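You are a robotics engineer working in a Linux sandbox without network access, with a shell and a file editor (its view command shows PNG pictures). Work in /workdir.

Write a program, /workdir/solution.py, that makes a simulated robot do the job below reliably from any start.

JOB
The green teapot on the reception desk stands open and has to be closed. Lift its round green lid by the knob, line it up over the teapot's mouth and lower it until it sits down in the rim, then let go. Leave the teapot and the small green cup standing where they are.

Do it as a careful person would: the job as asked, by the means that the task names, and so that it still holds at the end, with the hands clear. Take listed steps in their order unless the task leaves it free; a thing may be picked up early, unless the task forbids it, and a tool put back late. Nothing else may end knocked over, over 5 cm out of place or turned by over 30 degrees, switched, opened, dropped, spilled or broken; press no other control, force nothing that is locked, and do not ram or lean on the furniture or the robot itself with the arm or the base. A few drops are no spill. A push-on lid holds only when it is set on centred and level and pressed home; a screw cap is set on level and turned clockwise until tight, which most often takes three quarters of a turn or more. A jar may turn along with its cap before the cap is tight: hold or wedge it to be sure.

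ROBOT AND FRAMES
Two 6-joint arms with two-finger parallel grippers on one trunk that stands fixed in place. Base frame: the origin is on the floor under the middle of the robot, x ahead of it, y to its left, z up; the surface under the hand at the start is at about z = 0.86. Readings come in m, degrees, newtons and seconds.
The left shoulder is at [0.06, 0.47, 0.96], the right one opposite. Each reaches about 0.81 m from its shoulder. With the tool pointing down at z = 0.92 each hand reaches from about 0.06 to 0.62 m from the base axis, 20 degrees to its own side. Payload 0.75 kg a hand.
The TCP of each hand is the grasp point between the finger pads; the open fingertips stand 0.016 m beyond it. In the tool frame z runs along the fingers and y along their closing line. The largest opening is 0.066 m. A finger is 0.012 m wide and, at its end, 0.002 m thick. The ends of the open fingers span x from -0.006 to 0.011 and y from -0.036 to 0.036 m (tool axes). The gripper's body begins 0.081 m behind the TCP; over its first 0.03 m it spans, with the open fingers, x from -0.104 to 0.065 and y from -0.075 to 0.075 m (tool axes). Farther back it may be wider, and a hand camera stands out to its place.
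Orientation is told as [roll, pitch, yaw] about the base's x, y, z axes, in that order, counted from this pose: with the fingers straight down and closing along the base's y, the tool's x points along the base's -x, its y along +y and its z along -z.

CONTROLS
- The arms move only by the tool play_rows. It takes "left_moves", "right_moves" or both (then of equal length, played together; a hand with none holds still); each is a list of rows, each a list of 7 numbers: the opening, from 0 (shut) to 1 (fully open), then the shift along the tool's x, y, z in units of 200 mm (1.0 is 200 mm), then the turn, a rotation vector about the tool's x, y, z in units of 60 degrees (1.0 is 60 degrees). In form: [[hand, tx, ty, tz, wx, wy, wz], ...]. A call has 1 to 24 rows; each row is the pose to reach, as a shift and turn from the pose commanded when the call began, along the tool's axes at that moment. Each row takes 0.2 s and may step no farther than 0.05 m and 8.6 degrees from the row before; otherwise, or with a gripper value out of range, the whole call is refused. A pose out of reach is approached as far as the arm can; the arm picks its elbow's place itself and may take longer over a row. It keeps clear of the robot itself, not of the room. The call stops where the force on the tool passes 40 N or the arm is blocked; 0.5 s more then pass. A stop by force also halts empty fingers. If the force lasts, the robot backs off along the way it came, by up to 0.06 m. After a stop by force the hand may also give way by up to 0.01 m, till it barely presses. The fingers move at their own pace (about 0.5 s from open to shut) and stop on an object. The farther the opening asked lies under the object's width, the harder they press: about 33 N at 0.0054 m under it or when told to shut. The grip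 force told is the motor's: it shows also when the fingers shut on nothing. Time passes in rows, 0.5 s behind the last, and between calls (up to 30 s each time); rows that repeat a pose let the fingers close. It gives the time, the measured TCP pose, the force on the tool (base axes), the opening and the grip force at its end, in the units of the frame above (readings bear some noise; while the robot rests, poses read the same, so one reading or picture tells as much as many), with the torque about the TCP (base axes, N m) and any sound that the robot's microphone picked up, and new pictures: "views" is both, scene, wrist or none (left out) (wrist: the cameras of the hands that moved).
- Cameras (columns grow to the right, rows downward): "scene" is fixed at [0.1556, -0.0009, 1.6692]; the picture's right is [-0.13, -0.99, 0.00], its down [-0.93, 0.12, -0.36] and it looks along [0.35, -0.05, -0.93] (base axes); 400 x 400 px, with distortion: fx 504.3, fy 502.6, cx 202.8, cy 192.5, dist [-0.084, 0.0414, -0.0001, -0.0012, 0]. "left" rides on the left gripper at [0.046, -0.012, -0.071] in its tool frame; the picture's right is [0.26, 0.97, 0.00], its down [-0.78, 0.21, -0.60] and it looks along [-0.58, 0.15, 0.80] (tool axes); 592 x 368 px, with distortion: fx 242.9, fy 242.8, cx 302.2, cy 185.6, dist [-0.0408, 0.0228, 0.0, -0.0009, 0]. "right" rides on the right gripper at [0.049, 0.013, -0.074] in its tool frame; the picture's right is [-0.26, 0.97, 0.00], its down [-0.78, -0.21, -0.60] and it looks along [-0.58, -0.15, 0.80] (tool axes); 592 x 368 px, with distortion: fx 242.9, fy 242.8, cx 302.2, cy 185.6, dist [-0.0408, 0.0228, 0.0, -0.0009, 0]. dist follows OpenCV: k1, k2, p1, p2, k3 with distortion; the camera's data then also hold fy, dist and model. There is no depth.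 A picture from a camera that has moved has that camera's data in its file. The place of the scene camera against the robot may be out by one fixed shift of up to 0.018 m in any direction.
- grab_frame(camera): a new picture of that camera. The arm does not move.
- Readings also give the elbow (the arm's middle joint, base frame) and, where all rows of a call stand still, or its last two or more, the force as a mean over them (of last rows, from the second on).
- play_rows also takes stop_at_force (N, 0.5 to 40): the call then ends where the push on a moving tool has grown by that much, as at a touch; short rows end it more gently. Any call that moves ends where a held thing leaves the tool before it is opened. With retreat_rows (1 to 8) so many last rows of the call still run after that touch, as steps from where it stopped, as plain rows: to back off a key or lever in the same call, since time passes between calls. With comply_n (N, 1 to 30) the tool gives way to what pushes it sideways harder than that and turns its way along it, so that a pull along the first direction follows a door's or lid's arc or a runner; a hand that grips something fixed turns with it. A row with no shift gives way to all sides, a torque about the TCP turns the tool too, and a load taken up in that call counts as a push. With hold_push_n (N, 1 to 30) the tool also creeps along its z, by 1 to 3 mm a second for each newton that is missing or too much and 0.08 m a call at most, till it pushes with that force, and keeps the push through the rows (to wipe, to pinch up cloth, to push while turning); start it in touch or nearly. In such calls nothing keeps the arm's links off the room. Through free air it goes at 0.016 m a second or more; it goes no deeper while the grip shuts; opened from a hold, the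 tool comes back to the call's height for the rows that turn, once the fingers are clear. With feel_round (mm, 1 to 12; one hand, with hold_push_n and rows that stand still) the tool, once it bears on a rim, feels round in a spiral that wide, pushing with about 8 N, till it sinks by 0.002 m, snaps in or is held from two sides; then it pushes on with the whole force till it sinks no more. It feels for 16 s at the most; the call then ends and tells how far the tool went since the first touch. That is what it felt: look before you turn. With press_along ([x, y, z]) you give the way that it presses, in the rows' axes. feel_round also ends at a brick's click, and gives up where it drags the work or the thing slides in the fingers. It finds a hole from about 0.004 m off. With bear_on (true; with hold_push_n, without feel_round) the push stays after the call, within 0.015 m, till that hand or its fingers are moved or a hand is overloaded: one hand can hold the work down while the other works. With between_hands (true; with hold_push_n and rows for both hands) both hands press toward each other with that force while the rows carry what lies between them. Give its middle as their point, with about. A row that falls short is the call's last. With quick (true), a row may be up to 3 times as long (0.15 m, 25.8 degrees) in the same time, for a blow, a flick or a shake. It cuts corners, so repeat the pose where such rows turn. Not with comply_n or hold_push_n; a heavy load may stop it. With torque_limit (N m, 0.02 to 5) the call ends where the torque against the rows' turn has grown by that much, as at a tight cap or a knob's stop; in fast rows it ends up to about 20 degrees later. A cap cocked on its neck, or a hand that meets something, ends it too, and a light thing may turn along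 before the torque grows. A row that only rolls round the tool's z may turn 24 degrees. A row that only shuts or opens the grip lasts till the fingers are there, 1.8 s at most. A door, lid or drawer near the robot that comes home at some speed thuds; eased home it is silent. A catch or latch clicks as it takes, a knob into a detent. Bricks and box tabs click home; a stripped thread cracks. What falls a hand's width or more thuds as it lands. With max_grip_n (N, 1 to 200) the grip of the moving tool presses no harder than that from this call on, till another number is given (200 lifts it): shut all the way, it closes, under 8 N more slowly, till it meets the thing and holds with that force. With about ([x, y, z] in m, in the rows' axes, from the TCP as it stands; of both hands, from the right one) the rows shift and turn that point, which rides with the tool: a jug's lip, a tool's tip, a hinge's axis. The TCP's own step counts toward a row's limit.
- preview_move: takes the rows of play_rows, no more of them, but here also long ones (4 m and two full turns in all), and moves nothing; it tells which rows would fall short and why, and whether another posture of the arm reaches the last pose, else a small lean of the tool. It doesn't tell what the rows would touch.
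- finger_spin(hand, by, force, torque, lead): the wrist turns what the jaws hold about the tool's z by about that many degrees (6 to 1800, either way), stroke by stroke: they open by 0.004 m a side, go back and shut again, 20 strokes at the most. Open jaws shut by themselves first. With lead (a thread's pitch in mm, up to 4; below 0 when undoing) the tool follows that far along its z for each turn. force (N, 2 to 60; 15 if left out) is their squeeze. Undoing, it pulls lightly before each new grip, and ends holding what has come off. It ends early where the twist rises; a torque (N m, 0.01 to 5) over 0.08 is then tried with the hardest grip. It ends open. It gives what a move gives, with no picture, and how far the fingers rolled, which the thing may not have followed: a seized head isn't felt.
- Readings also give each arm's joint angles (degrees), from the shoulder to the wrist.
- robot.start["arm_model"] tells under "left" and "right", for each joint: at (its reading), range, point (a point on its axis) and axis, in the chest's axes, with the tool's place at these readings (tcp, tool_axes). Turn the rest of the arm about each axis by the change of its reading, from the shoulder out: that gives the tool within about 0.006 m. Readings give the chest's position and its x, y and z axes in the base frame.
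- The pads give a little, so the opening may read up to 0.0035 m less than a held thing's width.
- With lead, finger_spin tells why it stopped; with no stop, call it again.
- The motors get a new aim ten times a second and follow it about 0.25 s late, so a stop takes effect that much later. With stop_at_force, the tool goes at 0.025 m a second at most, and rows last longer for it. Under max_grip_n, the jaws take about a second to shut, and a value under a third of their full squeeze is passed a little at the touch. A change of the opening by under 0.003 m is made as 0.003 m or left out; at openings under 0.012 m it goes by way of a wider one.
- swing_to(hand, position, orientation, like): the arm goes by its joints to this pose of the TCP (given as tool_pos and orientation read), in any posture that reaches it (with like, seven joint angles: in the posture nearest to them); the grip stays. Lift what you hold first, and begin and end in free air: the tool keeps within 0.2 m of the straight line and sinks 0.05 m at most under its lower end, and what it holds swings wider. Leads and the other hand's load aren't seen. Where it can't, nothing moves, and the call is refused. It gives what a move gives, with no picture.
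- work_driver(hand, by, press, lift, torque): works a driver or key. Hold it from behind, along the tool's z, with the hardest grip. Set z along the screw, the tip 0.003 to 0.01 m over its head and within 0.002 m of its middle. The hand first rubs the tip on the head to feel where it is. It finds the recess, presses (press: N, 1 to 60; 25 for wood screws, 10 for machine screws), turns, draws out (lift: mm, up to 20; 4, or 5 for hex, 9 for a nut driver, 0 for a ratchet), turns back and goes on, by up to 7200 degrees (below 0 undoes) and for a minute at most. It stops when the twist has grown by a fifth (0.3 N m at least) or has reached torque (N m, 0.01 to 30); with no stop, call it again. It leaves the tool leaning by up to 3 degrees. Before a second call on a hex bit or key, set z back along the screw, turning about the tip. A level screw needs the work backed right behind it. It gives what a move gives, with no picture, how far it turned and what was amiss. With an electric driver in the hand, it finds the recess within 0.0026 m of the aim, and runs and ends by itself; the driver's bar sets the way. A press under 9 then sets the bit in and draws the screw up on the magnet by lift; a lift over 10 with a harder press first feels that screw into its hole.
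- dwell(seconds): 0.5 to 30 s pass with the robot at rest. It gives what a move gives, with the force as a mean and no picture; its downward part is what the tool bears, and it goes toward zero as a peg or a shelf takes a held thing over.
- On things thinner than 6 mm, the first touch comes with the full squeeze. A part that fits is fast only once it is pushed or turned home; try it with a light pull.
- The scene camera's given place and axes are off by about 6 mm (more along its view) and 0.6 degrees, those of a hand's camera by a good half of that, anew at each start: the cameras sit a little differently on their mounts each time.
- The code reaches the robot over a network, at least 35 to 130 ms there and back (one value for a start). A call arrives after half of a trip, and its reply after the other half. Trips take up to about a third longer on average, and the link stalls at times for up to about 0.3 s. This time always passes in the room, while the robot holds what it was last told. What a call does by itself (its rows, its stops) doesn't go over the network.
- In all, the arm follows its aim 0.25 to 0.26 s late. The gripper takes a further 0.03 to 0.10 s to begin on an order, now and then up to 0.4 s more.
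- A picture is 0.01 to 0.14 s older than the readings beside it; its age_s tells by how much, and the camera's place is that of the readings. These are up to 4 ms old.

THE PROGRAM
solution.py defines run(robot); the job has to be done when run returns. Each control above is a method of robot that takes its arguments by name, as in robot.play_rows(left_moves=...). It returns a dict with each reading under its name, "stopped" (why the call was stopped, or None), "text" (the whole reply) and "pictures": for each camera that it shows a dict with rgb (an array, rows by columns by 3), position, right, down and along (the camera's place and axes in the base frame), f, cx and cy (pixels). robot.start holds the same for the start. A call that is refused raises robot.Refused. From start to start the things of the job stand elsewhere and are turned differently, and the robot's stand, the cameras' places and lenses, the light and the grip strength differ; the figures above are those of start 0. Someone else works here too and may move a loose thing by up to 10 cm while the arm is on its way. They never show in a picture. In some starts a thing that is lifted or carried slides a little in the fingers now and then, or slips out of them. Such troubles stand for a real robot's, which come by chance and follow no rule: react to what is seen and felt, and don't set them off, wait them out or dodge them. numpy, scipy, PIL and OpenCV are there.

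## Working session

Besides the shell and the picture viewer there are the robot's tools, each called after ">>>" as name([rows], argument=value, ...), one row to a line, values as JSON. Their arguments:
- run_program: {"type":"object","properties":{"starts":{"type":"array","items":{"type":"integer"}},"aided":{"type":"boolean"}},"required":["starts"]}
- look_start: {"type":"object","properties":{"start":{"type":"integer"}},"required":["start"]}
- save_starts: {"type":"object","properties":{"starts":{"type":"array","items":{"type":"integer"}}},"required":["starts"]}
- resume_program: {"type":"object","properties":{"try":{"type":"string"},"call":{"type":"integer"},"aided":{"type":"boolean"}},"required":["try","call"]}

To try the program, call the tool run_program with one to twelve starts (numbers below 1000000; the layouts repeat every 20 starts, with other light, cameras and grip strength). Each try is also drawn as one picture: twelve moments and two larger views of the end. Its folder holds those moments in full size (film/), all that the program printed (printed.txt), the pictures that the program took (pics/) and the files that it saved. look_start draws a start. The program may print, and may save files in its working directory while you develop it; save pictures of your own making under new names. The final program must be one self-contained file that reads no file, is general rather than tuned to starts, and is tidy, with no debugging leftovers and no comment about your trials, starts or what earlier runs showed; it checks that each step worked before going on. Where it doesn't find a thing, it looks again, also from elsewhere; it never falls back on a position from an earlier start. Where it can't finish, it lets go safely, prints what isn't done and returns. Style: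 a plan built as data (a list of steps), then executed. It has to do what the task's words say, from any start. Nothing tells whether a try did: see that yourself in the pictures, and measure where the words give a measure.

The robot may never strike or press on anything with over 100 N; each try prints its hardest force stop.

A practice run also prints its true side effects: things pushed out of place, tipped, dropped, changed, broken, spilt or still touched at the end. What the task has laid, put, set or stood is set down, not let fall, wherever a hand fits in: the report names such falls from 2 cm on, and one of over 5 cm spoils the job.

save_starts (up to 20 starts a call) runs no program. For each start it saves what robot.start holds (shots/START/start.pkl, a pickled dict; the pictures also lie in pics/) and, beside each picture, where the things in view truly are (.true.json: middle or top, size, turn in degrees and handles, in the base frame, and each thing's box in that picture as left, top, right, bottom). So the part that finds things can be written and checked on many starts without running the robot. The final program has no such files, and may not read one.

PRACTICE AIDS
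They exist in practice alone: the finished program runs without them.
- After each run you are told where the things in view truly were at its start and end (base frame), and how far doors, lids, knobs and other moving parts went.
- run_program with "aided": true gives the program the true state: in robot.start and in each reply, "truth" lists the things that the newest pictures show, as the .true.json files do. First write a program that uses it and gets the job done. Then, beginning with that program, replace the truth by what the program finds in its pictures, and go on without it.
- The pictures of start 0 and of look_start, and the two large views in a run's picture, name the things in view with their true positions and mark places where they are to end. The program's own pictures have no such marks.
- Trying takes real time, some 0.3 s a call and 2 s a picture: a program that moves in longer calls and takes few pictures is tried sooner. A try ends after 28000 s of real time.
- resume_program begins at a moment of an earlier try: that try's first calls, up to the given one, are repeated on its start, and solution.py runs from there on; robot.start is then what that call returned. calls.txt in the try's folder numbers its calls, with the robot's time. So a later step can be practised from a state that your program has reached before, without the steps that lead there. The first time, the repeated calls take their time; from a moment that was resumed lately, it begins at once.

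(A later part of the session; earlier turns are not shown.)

View /workdir/pics/all_right.png

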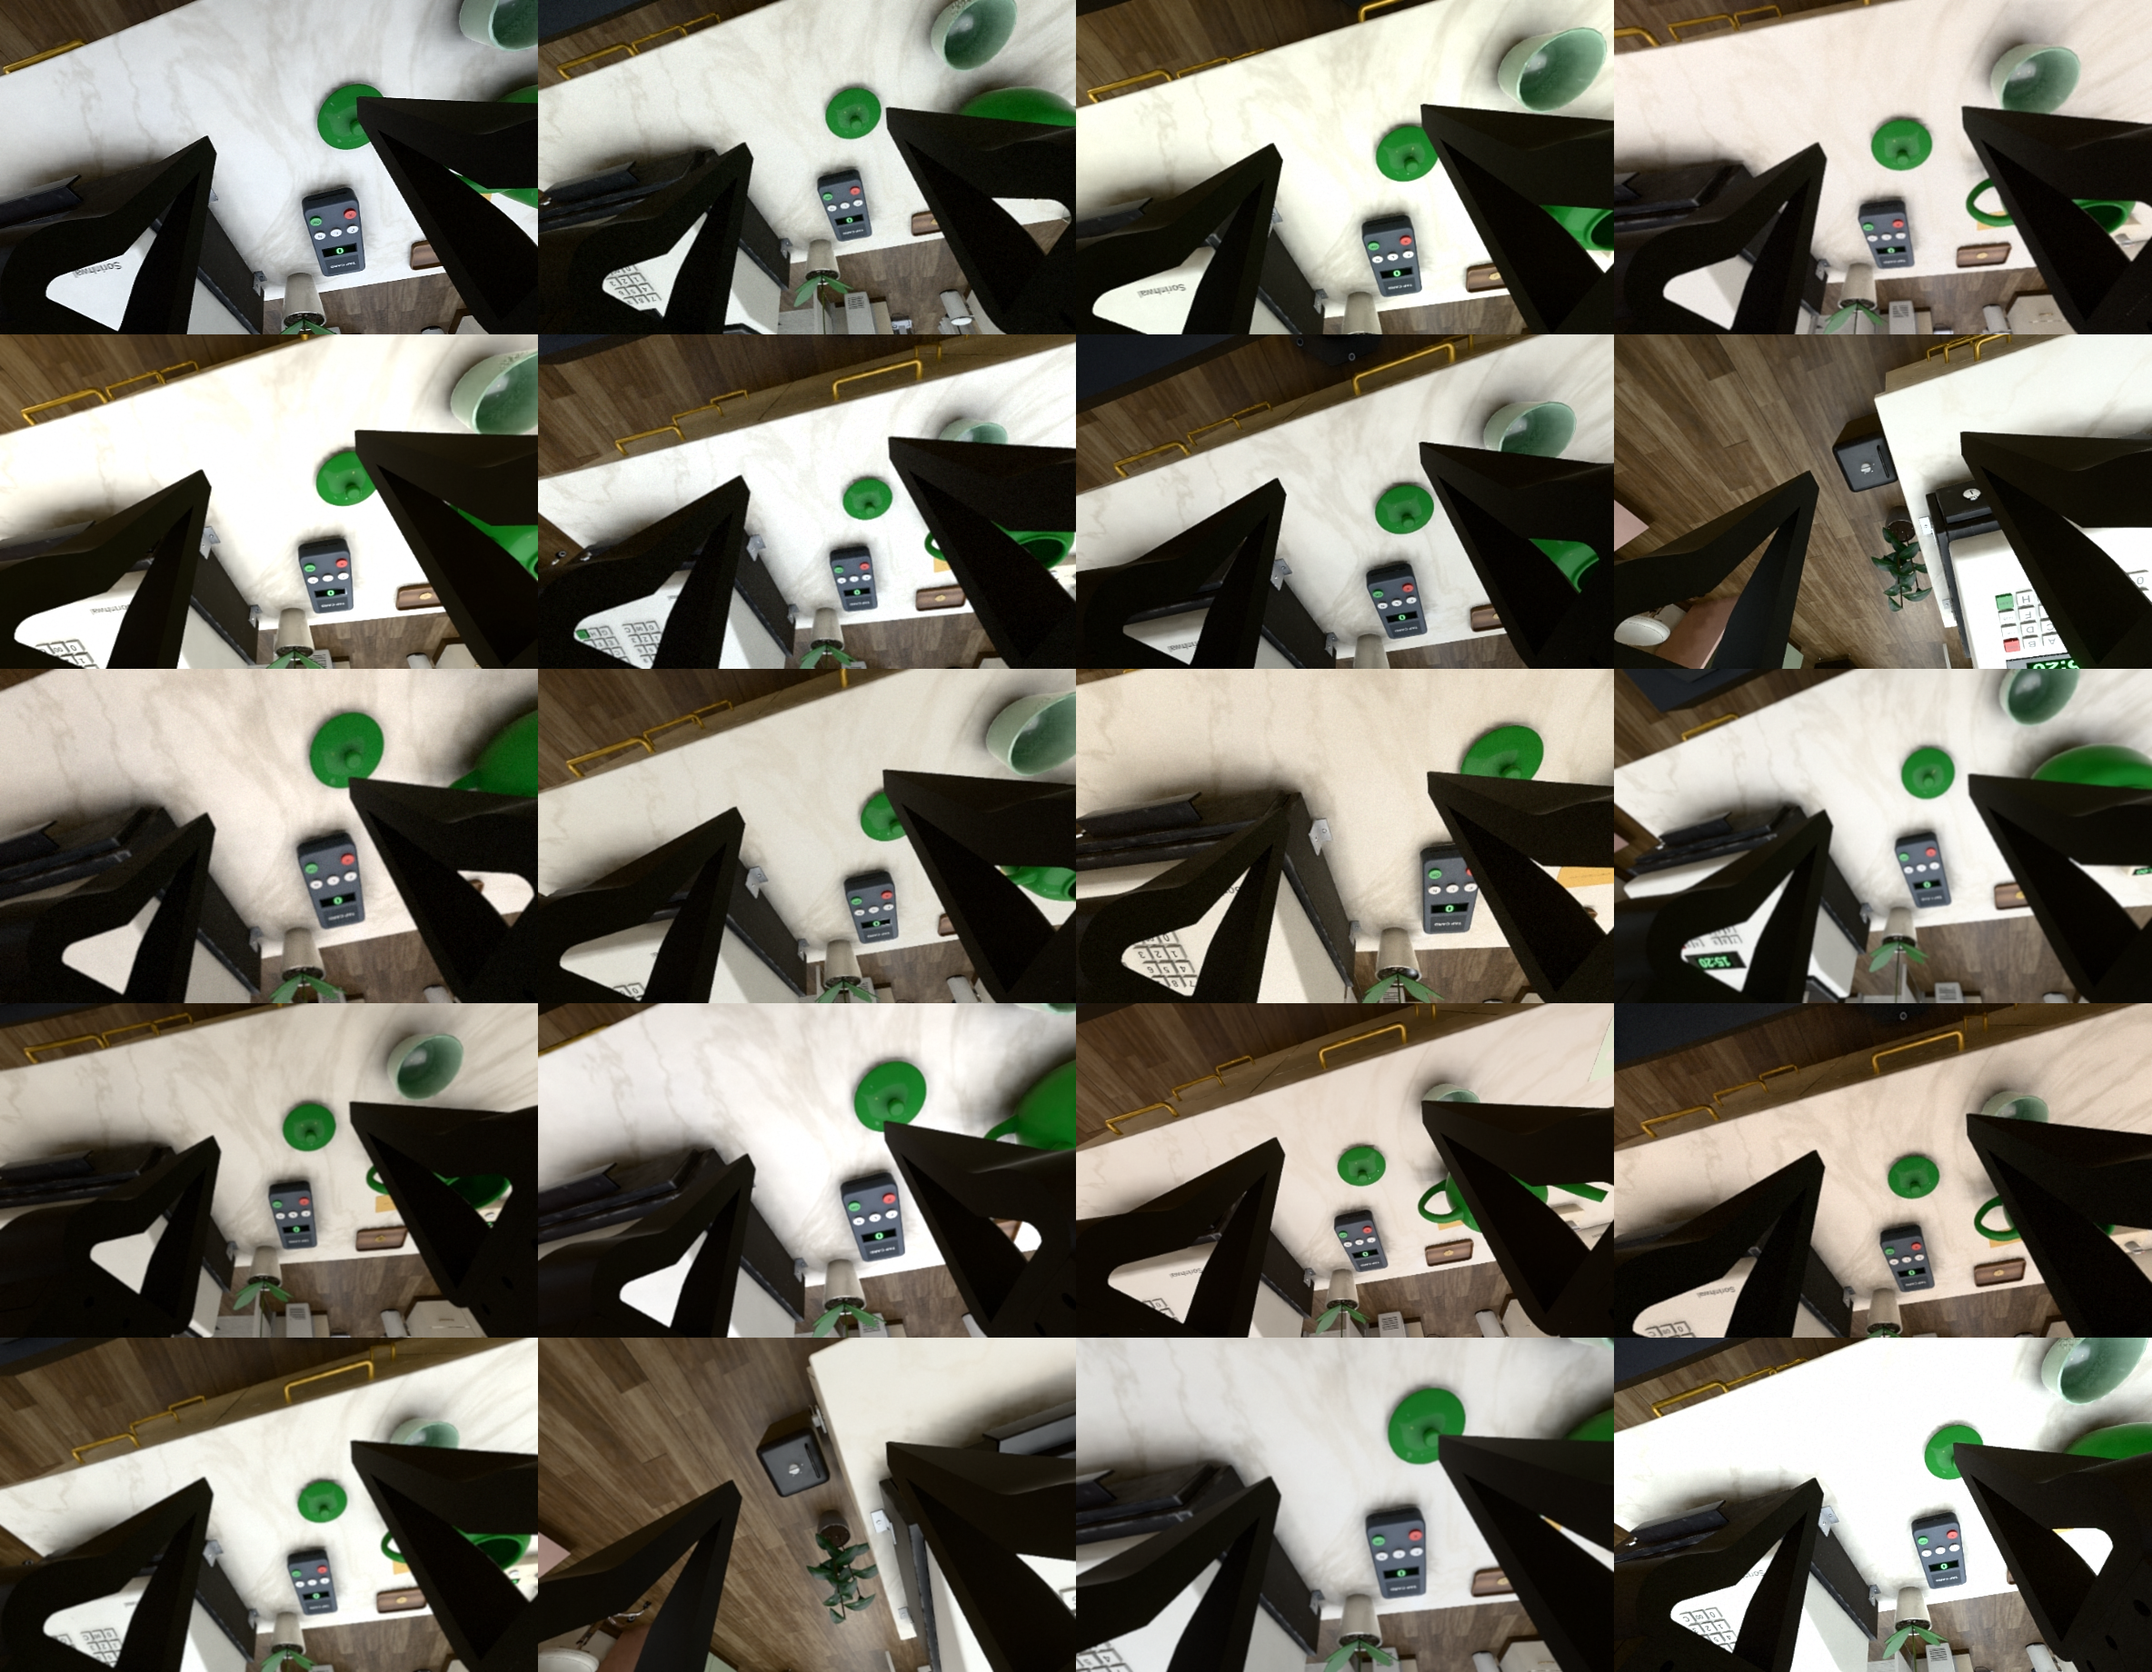

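```bash
cd /workdir; python3 -c "
from PIL import Image
import numpy as np, json
out=[]
for s,c,n in [(5,'scene','teapot'),(12,'scene','teapot'),(8,'right','teapot lid'),(1,'left','teapot'),(8,'left','teapot'),(0,'left','teapot lid')]:
    t=[o for o in json.load(open(f'shots/{s}/pics/000_{c}.true.json'))['things'] if o['name']==n][0]
    b=t['box']; cx=(b[0]+b[2])/2; cy=(b[1]+b[3])/2; h=max(b[2]-b[0],b[3]-b[1])/2+4
    im=Image.open(f'shots/{s}/pics/000_{c}.png').convert('RGB').crop((int(cx-h),int(cy-h),int(cx+h),int(cy+h))).resize((500,500),Image.BICUBIC)
    out.append(np.array(im))
Image.fromarray(np.vstack([np.hstack(out[:3]),np.hstack(out[3:])])).save('pics/z.png')
import pickle
for s in range(20):
    d=pickle.load(open(f'shots/{s}/start.pkl','rb'))
    print(s,[(c,p['f'],p['cx'],p['cy'],p['model'],list(np.round(p['dist'],3).tolist())) for c,p in d['pictures'].items() if c!='left'], d['arm_model']['left']['point'][1], d['chest position'],d['left_orientation'],d['right_orientation'])
"
```

```text
0 [('scene', 504.3, 202.8, 192.5, 'radial', [-0.084, 0.041, -0.0, -0.001, 0.0]), ('right', 242.9, 302.2, 185.6, 'radial', [-0.041, 0.023, 0.0, -0.001, 0.0])] [0.06, 0.47, 0.0] [-0.0002, -0.0002, 0.9601] [0.6, 0.3, 0.0] [-0.6, 0.6, 0.1]
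1 [('scene', 495.9, 202.8, 192.5, 'radial', [-0.084, 0.041, -0.0, -0.001, 0.0]), ('right', 242.9, 302.2, 185.6, 'radial', [-0.041, 0.023, 0.0, -0.001, 0.0])] [0.06, 0.47, 0.0] [0.0001, 0.0, 0.96] [0.5, 0.4, 0.0] [-0.6, 0.5, 0.0]
2 [('scene', 478.3, 202.8, 192.5, 'radial', [-0.084, 0.041, -0.0, -0.001, 0.0]), ('right', 242.9, 302.2, 185.6, 'radial', [-0.041, 0.023, 0.0, -0.001, 0.0])] [0.06, 0.47, 0.0] [-0.0001, -0.0001, 0.9599] [0.6, 0.3, 0.0] [-0.6, 0.3, 0.0]
3 [('scene', 475.5, 202.8, 192.5, 'radial', [-0.084, 0.041, -0.0, -0.001, 0.0]), ('right', 242.9, 302.2, 185.6, 'radial', [-0.041, 0.023, 0.0, -0.001, 0.0])] [0.06, 0.47, 0.0] [-0.0, 0.0, 0.96] [0.8, 0.4, -0.1] [-0.6, 0.6, 0.1]
4 [('scene', 504.3, 202.8, 192.5, 'radial', [-0.084, 0.041, -0.0, -0.001, 0.0]), ('right', 242.9, 302.2, 185.6, 'radial', [-0.041, 0.023, 0.0, -0.001, 0.0])] [0.06, 0.47, 0.0] [0.0, -0.0001, 0.96] [0.7, 0.4, 0.0] [-0.5, 0.6, 0.1]
5 [('scene', 478.4, 202.8, 192.5, 'radial', [-0.084, 0.041, -0.0, -0.001, 0.0]), ('right', 242.9, 302.2, 185.6, 'radial', [-0.041, 0.023, 0.0, -0.001, 0.0])] [0.06, 0.47, 0.0] [-0.0, 0.0001, 0.96] [0.8, 0.4, 0.0] [-0.5, 0.4, 0.0]
6 [('scene', 495.4, 202.8, 192.5, 'radial', [-0.084, 0.041, -0.0, -0.001, 0.0]), ('right', 242.9, 302.2, 185.6, 'radial', [-0.041, 0.023, 0.0, -0.001, 0.0])] [0.06, 0.47, 0.0] [-0.0001, 0.0, 0.9601] [0.4, 0.4, -0.1] [-0.7, 0.4, 0.0]
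7 [('scene', 296.6, 202.8, 192.5, 'radial', [-0.084, 0.041, -0.0, -0.001, 0.0]), ('right', 242.9, 302.2, 185.6, 'radial', [-0.041, 0.023, 0.0, -0.001, 0.0])] [0.06, 0.47, 0.0] [0.0002, -0.0001, 0.9599] [0.5, 0.4, 0.0] [1.5, 1.6, 0.0]
8 [('scene', 504.3, 202.8, 192.5, 'radial', [-0.084, 0.041, -0.0, -0.001, 0.0]), ('right', 242.9, 302.2, 185.6, 'radial', [-0.041, 0.023, 0.0, -0.001, 0.0])] [0.06, 0.47, 0.0] [-0.0001, -0.0001, 0.9599] [0.7, 0.3, 0.0] [-0.5, 0.6, 0.0]
9 [('scene', 475.9, 202.8, 192.5, 'radial', [-0.084, 0.041, -0.0, -0.001, 0.0]), ('right', 242.9, 302.2, 185.6, 'radial', [-0.041, 0.023, 0.0, -0.001, 0.0])] [0.06, 0.47, 0.0] [-0.0001, -0.0001, 0.96] [0.8, 0.3, 0.0] [-0.5, 0.6, 0.0]
10 [('scene', 450.2, 202.8, 192.5, 'radial', [-0.084, 0.041, -0.0, -0.001, 0.0]), ('right', 242.9, 302.2, 185.6, 'radial', [-0.041, 0.023, 0.0, -0.001, 0.0])] [0.06, 0.47, 0.0] [0.0, 0.0, 0.9599] [0.9, 0.4, 0.0] [0.0, 0.6, 0.1]
11 [('scene', 480.7, 202.8, 192.5, 'radial', [-0.084, 0.041, -0.0, -0.001, 0.0]), ('right', 242.9, 302.2, 185.6, 'radial', [-0.041, 0.023, 0.0, -0.001, 0.0])] [0.06, 0.47, 0.0] [-0.0002, 0.0, 0.9601] [0.8, 0.3, 0.0] [-0.3, 0.4, 0.1]
12 [('scene', 504.3, 202.8, 192.5, 'radial', [-0.084, 0.041, -0.0, -0.001, 0.0]), ('right', 242.9, 302.2, 185.6, 'radial', [-0.041, 0.023, 0.0, -0.001, 0.0])] [0.06, 0.47, 0.0] [-0.0, 0.0002, 0.9599] [0.6, 0.4, 0.0] [-0.5, 0.2, 0.0]
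13 [('scene', 495.3, 202.8, 192.5, 'radial', [-0.084, 0.041, -0.0, -0.001, 0.0]), ('right', 242.9, 302.2, 185.6, 'radial', [-0.041, 0.023, 0.0, -0.001, 0.0])] [0.06, 0.47, 0.0] [0.0001, -0.0001, 0.9599] [0.6, 0.5, 0.0] [-0.6, 0.4, 0.0]
14 [('scene', 504.3, 202.8, 192.5, 'radial', [-0.084, 0.041, -0.0, -0.001, 0.0]), ('right', 242.9, 302.2, 185.6, 'radial', [-0.041, 0.023, 0.0, -0.001, 0.0])] [0.06, 0.47, 0.0] [-0.0001, 0.0, 0.9601] [0.8, 0.4, 0.0] [-0.3, 0.3, 0.1]
15 [('scene', 504.3, 202.8, 192.5, 'radial', [-0.084, 0.041, -0.0, -0.001, 0.0]), ('right', 242.9, 302.2, 185.6, 'radial', [-0.041, 0.023, 0.0, -0.001, 0.0])] [0.06, 0.47, 0.0] [-0.0, -0.0001, 0.96] [0.5, 0.5, 0.0] [-0.7, 0.3, 0.0]
16 [('scene', 471.9, 202.8, 192.5, 'radial', [-0.084, 0.041, -0.0, -0.001, 0.0]), ('right', 242.9, 302.2, 185.6, 'radial', [-0.041, 0.023, 0.0, -0.001, 0.0])] [0.06, 0.47, 0.0] [-0.0001, 0.0001, 0.9601] [0.7, 0.4, 0.0] [-0.5, 0.5, 0.1]
17 [('scene', 504.3, 202.8, 192.5, 'radial', [-0.084, 0.041, -0.0, -0.001, 0.0]), ('right', 242.9, 302.2, 185.6, 'radial', [-0.041, 0.023, 0.0, -0.001, 0.0])] [0.06, 0.47, 0.0] [-0.0001, 0.0001, 0.9599] [0.5, 0.6, 0.0] [1.2, 2.0, 0.0]
18 [('scene', 458.4, 202.8, 192.5, 'radial', [-0.084, 0.041, -0.0, -0.001, 0.0]), ('right', 242.9, 302.2, 185.6, 'radial', [-0.041, 0.023, 0.0, -0.001, 0.0])] [0.06, 0.47, 0.0] [0.0002, 0.0002, 0.9601] [0.6, 0.4, 0.0] [-0.7, 0.4, 0.0]
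19 [('scene', 504.3, 202.8, 192.5, 'radial', [-0.084, 0.041, -0.0, -0.001, 0.0]), ('right', 242.9, 302.2, 185.6, 'radial', [-0.041, 0.023, 0.0, -0.001, 0.0])] [0.06, 0.47, 0.0] [-0.0, 0.0001, 0.9597] [0.5, 0.4, -0.1] [-0.7, 0.5, 0.1]
```

View /workdir/pics/z.png

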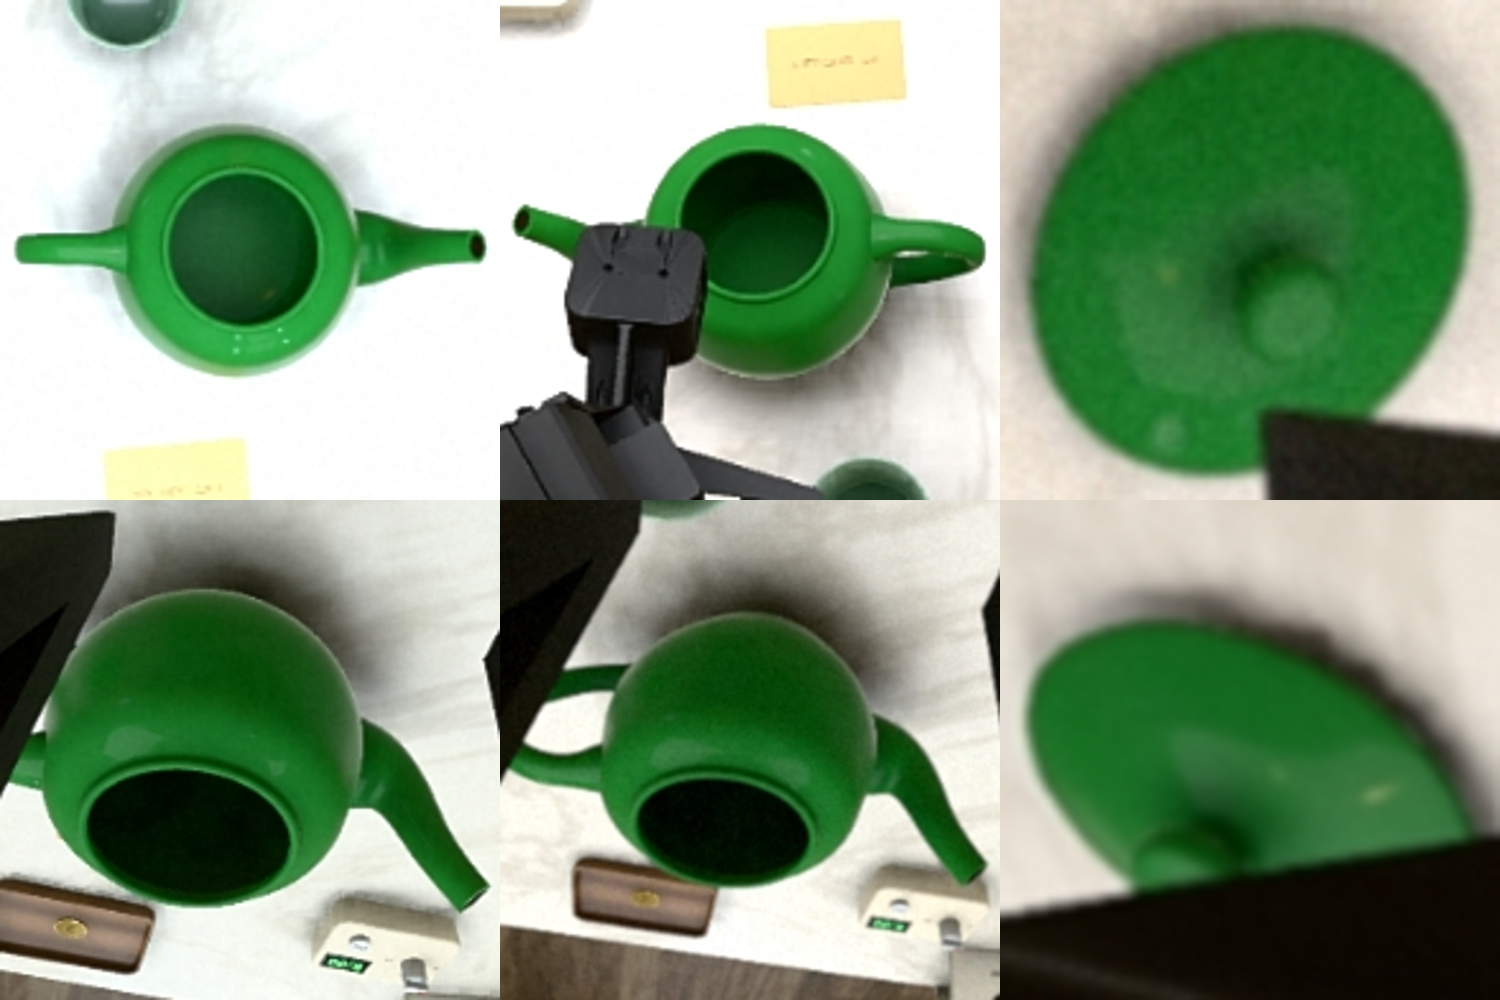

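```bash
mkdir -p /workdir/dev; cd /workdir; cat > dev/base.py <<'EOF'
import numpy as np, pickle
from scipy.spatial.transform import Rotation as Rot
R0=np.diag([-1.,1,-1])
LOG=[]
def tool_R(o): return Rot.from_euler('xyz',o,degrees=True).as_matrix()@R0
def lean_R(az,tilt,roll=0):
    return Rot.from_euler('yz',[-tilt,az],degrees=True).as_matrix()@R0@Rot.from_euler('z',roll,degrees=True).as_matrix()
SH={'left':np.array([.06,.47,.96]),'right':np.array([.06,-.47,.96])}
def azim(h,p): return np.degrees(np.arctan2(p[1]-SH[h][1],p[0]-SH[h][0]))
class B:
    def __init__(s,robot):
        s.r=robot; s.last=robot.start; s.open={'left':1.,'right':1.}; s.truth={}; s.note('start',robot.start)
    def note(s,tag,rep):
        LOG.append((tag,rep))
        if 'left_tool_pos' in rep or 'right_tool_pos' in rep: s.last={**s.last,**rep}
        t=rep.get('truth')
        if t:
            for o in (t['things'] if isinstance(t,dict) else t): s.truth[o['name']]=o
        pickle.dump(LOG,open('log.pkl','wb'))
    def pose(s,h): return np.array(s.last[h+'_tool_pos']),tool_R(s.last[h+'_orientation'])
    def move(s,h,p,R,step=.04,turn=7.5,views='none',tag='',hold=0,**kw):
        p0,Ra=s.pose(h); p=np.array(p,float)
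        d=Ra.T@(p-p0); w=Rot.from_matrix(Ra.T@R).as_rotvec(degrees=True)
        n=int(max(1,np.ceil(np.linalg.norm(d)/step),np.ceil(np.linalg.norm(w)/turn)))
        if n+hold>24:
            s.move(h,(p+p0)/2,Ra@Rot.from_rotvec(w/2,degrees=True).as_matrix(),step,turn); return s.move(h,p,R,step,turn,views,tag,hold,**kw)
        rows=[[s.open[h],*(d*k/n/.2),*(w*k/n/60)] for k in range(1,n+1)]
        rows+=[rows[-1]]*hold
        if views!='none': kw['views']=views
        rep=s.r.play_rows(**{h+'_moves':[[float(x) for x in r] for r in rows]},**kw); s.note(tag,rep)
        p1,R1=s.pose(h)
        print(len(LOG)-1,tag,h,'t',rep['time'],'err mm',np.round((p1-p)*1e3,1),'deg',np.round(Rot.from_matrix(R1@R.T).as_rotvec(degrees=True),1),'F',rep[h+'_contact_force'],'w',rep[h+'_gripper_width'],'q',rep[h+'_joint angles'],rep['stopped'])
        return rep
    def grip(s,h,o,n=4,views='none',tag='grip',**kw):
        s.open[h]=o
        if views!='none': kw['views']=views
        rep=s.r.play_rows(**{h+'_moves':[[o,0,0,0,0,0,0]]*n},**kw); s.note(tag,rep)
        print(len(LOG)-1,tag,h,rep[h+'_tool_pos'],'w',rep[h+'_gripper_width'],rep[h+'_finger_force'],'F',rep[h+'_contact_force'],rep['stopped'])
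        return rep
    def grab(s,c,tag=''):
        rep=s.r.grab_frame(camera=c); s.note(tag,rep); return rep
EOF
cat > dev/e1.py <<'EOF'
def run(robot):
    b=B(robot)
    print(type(robot.start.get('truth')))
    lid=np.array(b.truth['teapot lid']['handles'][0]); pot=np.array(b.truth['teapot']['centre']); pot[1]-=.003; pot[2]=.975
    h='right'
    for tilt,back in [(20,.10),(45,.10),(45,.05),(60,.06),(70,.07)]:
        R=lean_R(azim(h,lid),tilt)
        p=lid-R[:,2]*back+[0,0,.01]
        b.move(h,p,R,tag='lid')
        rep=b.move(h,p,R,views='wrist',tag='lid')
    print(rep['text']); print([k for k in rep])
    rep=b.grab('scene'); print(rep['text']); print([k for k in rep])
    R=lean_R(azim(h,lid),45); b.move(h,lid-R[:,2]*.08+[0,0,.02],R)
    h='left'
    for tilt,back in [(0,.12),(30,.10),(45,.06),(70,.08)]:
        R=lean_R(azim(h,pot),tilt)
        p=pot-R[:,2]*back+[0,0,.03]
        if tilt==0: p[:2]+= (SH[h]-pot)[:2]*.2
        b.move(h,p,R,tag='pot')
        b.move(h,p,R,views='wrist',tag='pot')
    b.grab('scene'); b.grab('right')
EOF
cat dev/base.py dev/e1.py > solution.py
```

```text
(no output)
```

>>> run_program(starts=[0], aided=true)

```text
start 0: the program ran to its end; ended at 21 s after 22 calls; force stops 0; side effects: teapot lid was dragged, not carried; picture: runs/002_start0/film.png
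truly, at the start (base frame, m): teapot lid middle [0.44, -0.15, 0.88], turned -90.0 degrees; teapot middle [0.51, 0.053, 0.919], turned -90.0 degrees; tea cup middle [0.36, -0.01, 0.888], turned -90.0 degrees; card terminal enter button middle [0.575, -0.226, 0.898], slid to -0.0 (shut 0.0, open 0.003); card terminal cancel button middle [0.575, -0.174, 0.898], slid to -0.0 (shut 0.0, open 0.003); card terminal nails key middle [0.61, -0.226, 0.898], slid to -0.0 (shut 0.0, open 0.003); card terminal lash key middle [0.61, -0.2, 0.898], slid to -0.0 (shut 0.0, open 0.003); visit card middle [0.35, 0.26, 0.86], turned -87.0 degrees; card terminal facial key middle [0.61, -0.174, 0.898], slid to -0.0 (shut 0.0, open 0.003); card terminal middle [0.65, -0.2, 0.878], turned -90.0 degrees; sample drawer middle [0.476, -0.1, 0.719], slid to 0.0 (shut 0.0, open 0.39); loyalty stamp middle [0.49, 0.32, 0.899], turned -90.0 degrees; visit card middle [0.35, 0.42, 0.86], turned -90.0 degrees; gift card middle [0.65, 0.02, 0.86], turned -85.0 degrees; till cash drawer middle [0.565, -0.57, 0.896], slid to 0.0 (shut 0.0, open 0.3)
truly, at the end (base frame, m): teapot lid middle [0.38, -0.126, 0.88], turned -93.0 degrees; teapot middle [0.51, 0.053, 0.919], turned -90.0 degrees; card terminal cancel button middle [0.575, -0.174, 0.898], slid to -0.0 (shut 0.0, open 0.003); card terminal enter button middle [0.575, -0.226, 0.898], slid to -0.0 (shut 0.0, open 0.003); tea cup middle [0.36, -0.01, 0.888], turned -90.0 degrees; card terminal lash key middle [0.61, -0.2, 0.898], slid to -0.0 (shut 0.0, open 0.003); card terminal facial key middle [0.61, -0.174, 0.898], slid to -0.0 (shut 0.0, open 0.003); card terminal nails key middle [0.61, -0.226, 0.898], slid to -0.0 (shut 0.0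, open 0.003); visit card middle [0.35, 0.26, 0.86], turned -87.0 degrees; card terminal middle [0.65, -0.2, 0.878], turned -90.0 degrees; sample drawer middle [0.476, -0.1, 0.719], slid to 0.0 (shut 0.0, open 0.39); gift card middle [0.65, 0.02, 0.86], turned -85.0 degrees; loyalty stamp middle [0.49, 0.32, 0.899], turned -90.0 degrees; treatment timer start button middle [0.693, 0.202, 0.887], slid to -0.0 (shut 0.0, open 0.003); treatment timer middle [0.71, 0.23, 0.872], turned -90.0 degrees; timer minutes dial middle [0.71, 0.252, 0.894], turned to 0.0 degrees (shut 0.0, open 180.0)
truly, parts that move: card terminal enter button slides from 0 (shut) to 3 (open) mm: -0 at the start, -0 to -0 on the way, -0 at the end; card terminal cancel button slides from 0 (shut) to 3 (open) mm: -0 at the start, -0 to -0 on the way, -0 at the end; card terminal nails key slides from 0 (shut) to 3 (open) mm: -0 at the start, -0 to -0 on the way, -0 at the end; card terminal lash key slides from 0 (shut) to 3 (open) mm: -0 at the start, -0 to -0 on the way, -0 at the end; card terminal facial key slides from 0 (shut) to 3 (open) mm: -0 at the start, -0 to -0 on the way, -0 at the end; sample drawer slides from 0 (shut) to 390 (open) mm: 0 at the start, 0 to 0 on the way, 0 at the end; till cash drawer slides from 0 (shut) to 300 (open) mm: 0 at the start, 0 to 0 on the way, 0 at the end; shallow voucher drawer slides from 0 (shut) to 390 (open) mm: 0 at the start, 0 to 0 on the way, 0 at the end
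34]
left_orientation: [0.6, 0.2, 0.0]
left_contact_force: [4.1, -7.5, 5.7]
left_torque: [0.28, 0.23, -0.04]
left_gripper_width: 0.066
left_finger_force: 0.2
left_joint angles: [60.8, 21.0, 0.0, 54.6, 0.0, 105.0, 60.7]
left_elbow: [0.1401, 0.3279, 1.219]
right_tool_pos: [0.3899, -0.1938, 0.9292]
right_orientation: [0.0, -70.4, 39.8]
right_contact_force: [1.6, 1.6, 7.2]
right_torque: [-0.17, 0.2, 0.02]
right_gripper_width: 0.066
right_finger_force: 0.1
right_joint angles: [40.0, 5.3, 0.0, 143.6, 0.3, -39.3, -0.2]
right_elbow: [0.127, -0.414, 1.2529]
right joints allow a turn about the tool's z of: [170.0, -170.0]
chest position: [-0.0002, -0.0002, 0.9601]
chest axes: [[1.0, 0.0, 0.0], [0.0, 1.0, 0.0], [0.0, 0.0, 1.0]]
['stopped', 'text', 'time', 'left_tool_pos', 'left_orientation', 'left_contact_force', 'left_torque', 'left_gripper_width', 'left_finger_force', 'left_joint angles', 'left_elbow', 'right_tool_pos', 'right_orientation', 'right_contact_force', 'right_torque', 'right_gripper_width', 'right_finger_force', 'right_joint angles', 'right_elbow', "right joints allow a turn about the tool's z of", 'chest position', 'chest axes', 'truth', 'pictures']
taken
['stopped', 'text', 'taken', 'truth', 'pictures']
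12  right t 11.7 err mm [ -3.5  -3.  -18.9] deg [-1.4  1.7  0.1] F [-0.8, 0.6, -9.7] w 0.066 q [40.0, -2.3, 0.0, 125.0, 0.6, 14.6, -0.7] None
13 pot left t 13.5 err mm [-13.   -2.9   0.4] deg [-0.6 -0.2  3.6] F [-5.8, 6.5, -2.9] w 0.066 q [44.2, 40.2, 0.0, 14.2, 0.4, 125.1, 5.0] None
14 pot left t 14.3 err mm [-11.5  -2.    0.1] deg [-0.8 -0.3  3. ] F [-8.7, 7.6, -5.6] w 0.066 q [44.0, 39.7, 0.0, 15.3, 0.4, 124.3, 4.1] None
15 pot left t 15.6 err mm [  2.7  -2.7 -20.2] deg [1.7 2.  0.1] F [18.2, -17.7, 7.5] w 0.066 q [43.0, 25.0, 0.0, 57.0, 0.1, 70.8, 0.0] None
16 pot left t 16.4 err mm [ 0.1  0.5 -0.4] deg [-0.  -0.1 -0.3] F [17.4, -16.9, 8.5] w 0.066 q [42.9, 22.4, 0.0, 58.1, 0.2, 69.4, -0.5] None
17 pot left t 17.4 err mm [ 0.7 -0.5  0.9] deg [0.1 0.2 0.1] F [14.1, -14.6, 1.9] w 0.066 q [43.0, 15.3, 0.0, 83.0, 0.2, 36.9, -0.2] None
18 pot left t 18.2 err mm [-0.1  0.1 -0.1] deg [-0.1 -0.  -0. ] F [15.8, -14.5, 2.4] w 0.066 q [43.0, 15.0, 0.0, 83.8, 0.2, 36.1, -0.2] None
19 pot left t 19.6 err mm [ 0.4 -0.1  1.7] deg [-0.2 -0.2  0.1] F [12.1, -10.4, -3.6] w 0.066 q [43.1, 6.4, 0.0, 113.6, 1.5, -10.2, -1.4] None
20 pot left t 20.4 err mm [-0.4  1.1  0.8] deg [-0.3 -0.2  0.2] F [12.3, -10.4, -2.5] w 0.066 q [43.1, 6.3, 0.0, 114.0, 2.0, -10.7, -1.8] None
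```

```bash
cd /workdir; ls runs/002_start0 runs/002_start0/pics; head -14 runs/002_start0/printed.txt; head -5 runs/002_start0/calls.txt | cut -c1-300; python3 -c "
import pickle
L=pickle.load(open('runs/002_start0/log.pkl','rb'))
for i,(t,r) in enumerate(L):
    print(i,t,r.get('time'),list(r['pictures']),[o['centre'] for o in r['truth'] if o['name']=='teapot lid'])
"
```

```text
runs/002_start0:
calls.txt
film
film.png
log.pkl
pics
printed.txt
solution.py

runs/002_start0/pics:
000_left.json
000_left.png
000_right.json
000_right.png
000_scene.json
000_scene.png
002_right.json
002_right.png
004_right.json
004_right.png
007_right.json
007_right.png
009_right.json
009_right.png
011_right.json
011_right.png
012_scene.json
012_scene.png
015_left.json
015_left.png
018_left.json
018_left.png
020_left.json
020_left.png
022_left.json
022_left.png
023_scene.json
023_scene.png
024_right.json
024_right.png
<class 'list'>
1 lid right t 1.8 err mm [-0.8 -0.3  7.6] deg [ 0.1 -0.7 -0.2] F [1.8, 2.1, 6.5] w 0.066 q [40.4, 7.2, 0.0, 93.4, -0.6, 58.8, 0.7] None
2 lid right t 2.6 err mm [ 0.1  1.2 -0.7] deg [ 0.1 -0.   0.3] F [-0.6, 0.2, 4.5] w 0.066 q [40.1, 8.1, 0.0, 93.8, 0.3, 58.0, -0.5] None
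3 lid right t 4.0 err mm [  1.6   1.4 -11.7] deg [-1.   1.6  0.2] F [10.3, 11.3, 0.3] w 0.066 q [39.9, -4.9, 0.0, 125.6, 1.9, 16.3, -2.0] None
4 lid right t 4.8 err mm [ 0.8 -2.4 -0.7] deg [ 0.  -0.4 -0.5] F [12.8, 9.0, 0.5] w 0.066 q [40.0, -7.0, 0.0, 126.7, -1.8, 15.1, 1.9] None
5 lid right t 5.8 err mm [-5.3 -3.6  8.3] deg [ 0.5 -0.5  0.2] F [-10.9, -7.0, 0.4] w 0.066 q [40.1, 1.0, 0.0, 123.4, 1.2, 9.9, -1.4] None
6 lid right t 6.6 err mm [ 0.3  0.6 -0.7] deg [ 0.1 -0.   0.1] F [-9.0, -9.8, 0.9] w 0.066 q [40.1, 3.3, 0.0, 122.3, 0.8, 9.4, -0.9] None
7 lid right t 7.6 err mm [ 4.1  5.4 -3.2] deg [-0.3  0.7  0. ] F [7.4, 8.4, -1.7] w 0.066 q [40.3, 3.4, 0.0, 134.1, 0.4, -16.8, -0.1] None
8 lid right t 8.4 err mm [ 0.  -0.5 -3.8] deg [-0.2 -0.2 -0.2] F [12.0, 8.2, -5.4] w 0.066 q [40.3, 2.6, 0.0, 135.9, 1.6, -18.4, -1.6] None
9 lid right t 9.4 err mm [ 0.1  1.5 13.3] deg [ 0.8 -1.   0.2] F [0.8, 3.4, 6.9] w 0.066 q [40.2, 3.1, 0.0, 143.0, -0.2, -37.5, 0.0] None
10 lid right t 10.2 err mm [ 0.2 -1.4 -0.7] deg [ 0.3 -0.3 -0.3] F [1.6, 1.6, 7.2] w 0.066 q [40.0, 5.3, 0.0, 143.6, 0.3, -39.3, -0.2] None
time: 10.2
left_tool_pos: [0.2805, 0.076, 1.0934]
left_orientation: [0.6, 0.2, 0.0]
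1 1.8 s play_rows
2 2.6 s play_rows
3 4.0 s play_rows
4 4.8 s play_rows
5 5.8 s play_rows
0 start 0.0 ['scene', 'right', 'left'] [[0.44, -0.15, 0.88]]
1 lid 1.8 [] [[0.44, -0.15, 0.88]]
2 lid 2.6 ['right'] [[0.44, -0.15, 0.88]]
3 lid 4.0 [] [[0.44, -0.15, 0.88]]
4 lid 4.8 ['right'] [[0.44, -0.15, 0.88]]
5 lid 5.8 [] [[0.437, -0.149, 0.88]]
6 lid 6.6 ['right'] [[0.38, -0.126, 0.88]]
7 lid 7.6 [] [[0.38, -0.126, 0.88]]
8 lid 8.4 ['right'] [[0.38, -0.126, 0.88]]
9 lid 9.4 [] [[0.38, -0.126, 0.88]]
10 lid 10.2 ['right'] [[0.38, -0.126, 0.88]]
11  None ['scene'] [[0.38, -0.126, 0.88]]
12  11.7 [] [[0.38, -0.126, 0.88]]
13 pot 13.5 [] [[0.38, -0.126, 0.88]]
14 pot 14.3 ['left'] [[0.38, -0.126, 0.88]]
15 pot 15.6 [] [[0.38, -0.126, 0.88]]
16 pot 16.4 ['left'] [[0.38, -0.126, 0.88]]
17 pot 17.4 [] [[0.38, -0.126, 0.88]]
18 pot 18.2 ['left'] [[0.38, -0.126, 0.88]]
19 pot 19.6 [] [[0.38, -0.126, 0.88]]
20 pot 20.4 ['left'] [[0.38, -0.126, 0.88]]
21  None ['scene'] [[0.38, -0.126, 0.88]]
22  None ['right'] [[0.38, -0.126, 0.88]]
```

View /workdir/runs/002_start0/film.png

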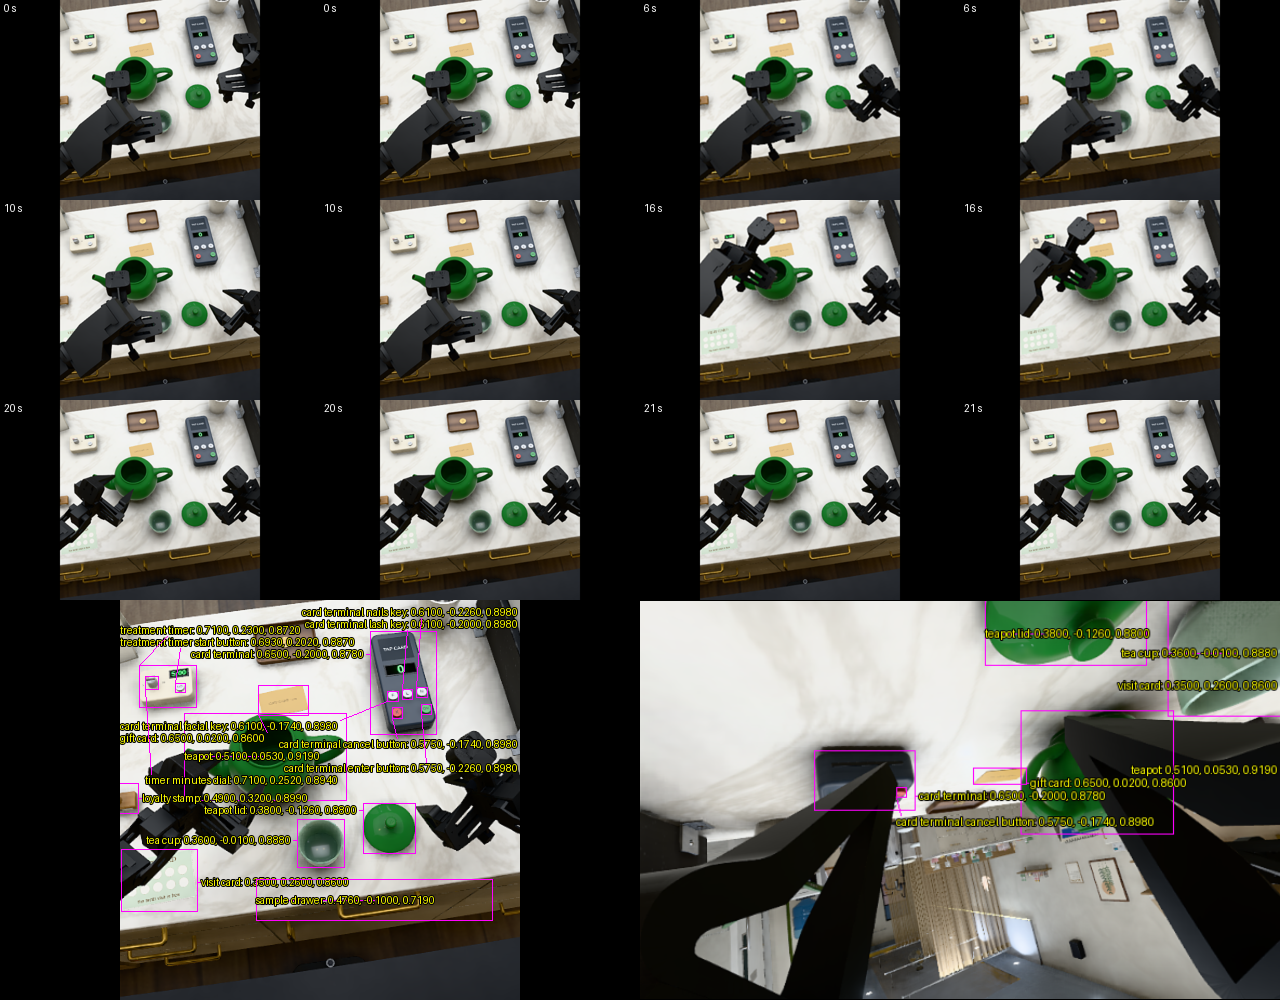

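```bash
cd /workdir; cat > dev/mont.py <<'EOF'
import sys,numpy as np
from PIL import Image
def mont(ims,out,cols=3,scale=1):
    ims=[np.array(Image.open(i).convert('RGB')) if isinstance(i,str) else i for i in ims]
    H=max(i.shape[0] for i in ims); W=max(i.shape[1] for i in ims)
    rows=-(-len(ims)//cols); M=np.zeros((rows*H,cols*W,3),np.uint8)
    for k,i in enumerate(ims): M[k//cols*H:k//cols*H+i.shape[0],k%cols*W:k%cols*W+i.shape[1]]=i
    im=Image.fromarray(M)
    if scale!=1: im=im.resize((int(im.width*scale),int(im.height*scale)),Image.LANCZOS)
    im.save(out)
if __name__=='__main__': mont(sys.argv[3:],sys.argv[1],int(sys.argv[2]))
EOF
P=runs/002_start0/pics; python3 dev/mont.py pics/z.png 3 $P/002_right.png $P/004_right.png $P/007_right.png $P/009_right.png $P/011_right.png $P/015_left.png $P/018_left.png $P/020_left.png $P/022_left.png
```

```text
(no output)
```

View /workdir/pics/z.png

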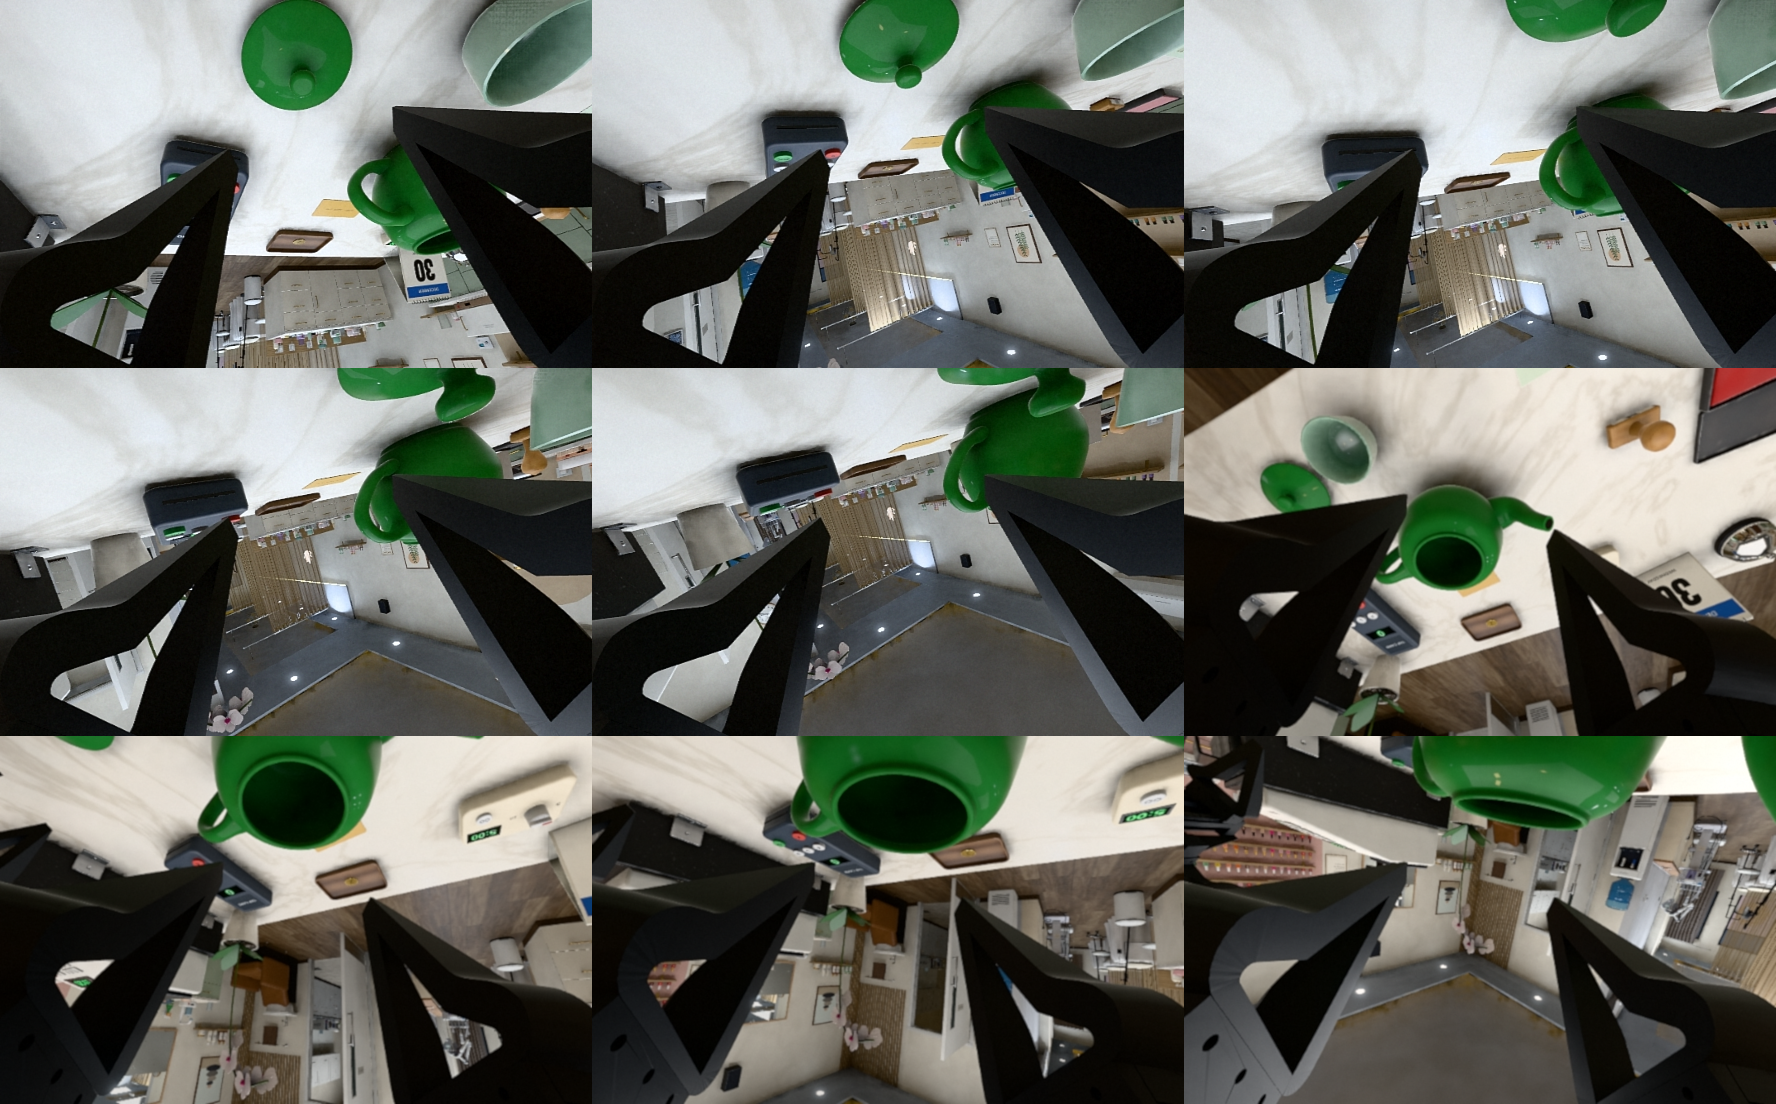

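```bash
cd /workdir; cat >> dev/base.py <<'EOF'
    def go(s,h,p,R,n=2,views='none',**kw):
        for k in range(n): rep=s.move(h,p,R,views=views if k==n-1 else 'none',**kw)
        return rep
    def say(s):
        for n in ('teapot lid','teapot'):
            o=s.truth[n]; print('   TRUE',n,o['centre'],o['tilt'],o['yaw'],o['foot_top_z'],o['handles'])
CAMP={'left':np.array([.046,-.012,-.071]),'right':np.array([.049,.013,-.074])}
def view_pose(h,target,az,elev,dist,tilt):
    a,e=np.radians([az,elev]); c=np.array(target)-dist*np.array([np.cos(a)*np.cos(e),np.sin(a)*np.cos(e),-np.sin(e)])
    R=lean_R(az+(-8 if h=='left' else 8),tilt)
    return c-R@CAMP[h],R
EOF
cat > dev/e2.py <<'EOF'
def run(robot):
    b=B(robot)
    pot=np.array(b.truth['teapot']['centre']); pot[1]-=.0035; pot[2]=.975
    knob=lambda: np.array(b.truth['teapot lid']['handles'][0])
    h='left'; az=azim(h,pot)
    b.move(h,[.3,.25,1.1],lean_R(az,20))
    for el,d,t,da in [(45,.22,25,0),(25,.22,40,0),(10,.22,45,-20),(0,.22,50,0)]:
        b.go(h,*view_pose(h,pot,az+da,el,d,t),views='wrist',tag='pot')
    h='right'
    for el,d,t in [(55,.2,15),(40,.17,25),(28,.15,35),(20,.13,45),(15,.13,52)]:
        b.go(h,*view_pose(h,knob()-[0,0,.015],azim(h,knob()),el,d,t),views='wrist',tag='lid')
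    R=lean_R(azim(h,knob()),45)
    b.go(h,knob()-R[:,2]*.04,R,views='wrist',tag='pre')
    b.go(h,knob()-R[:,2]*.008,R,views='wrist',tag='at',step=.01); b.say()
    b.grip(h,0,views='wrist'); b.say()
    p,_=b.pose(h)
    b.go(h,p+[0,0,.14],R,views='wrist',tag='lift',step=.02); b.say()
    R=lean_R(azim(h,pot),45)
    b.go(h,pot+[-.03,-.04,.06],R,views='wrist',tag='near',step=.02); b.say(); b.grab('left')
    b.go(h,pot+[0,0,.05]-R[:,2]*.008,R,views='both',tag='over',step=.02); b.say(); b.grab('left')
    b.go('left',*view_pose('left',pot+[0,0,.015],az,0,.19,60),views='wrist',tag='obs')
EOF
cat dev/base.py dev/e2.py > solution.py
```

```text
(no output)
```

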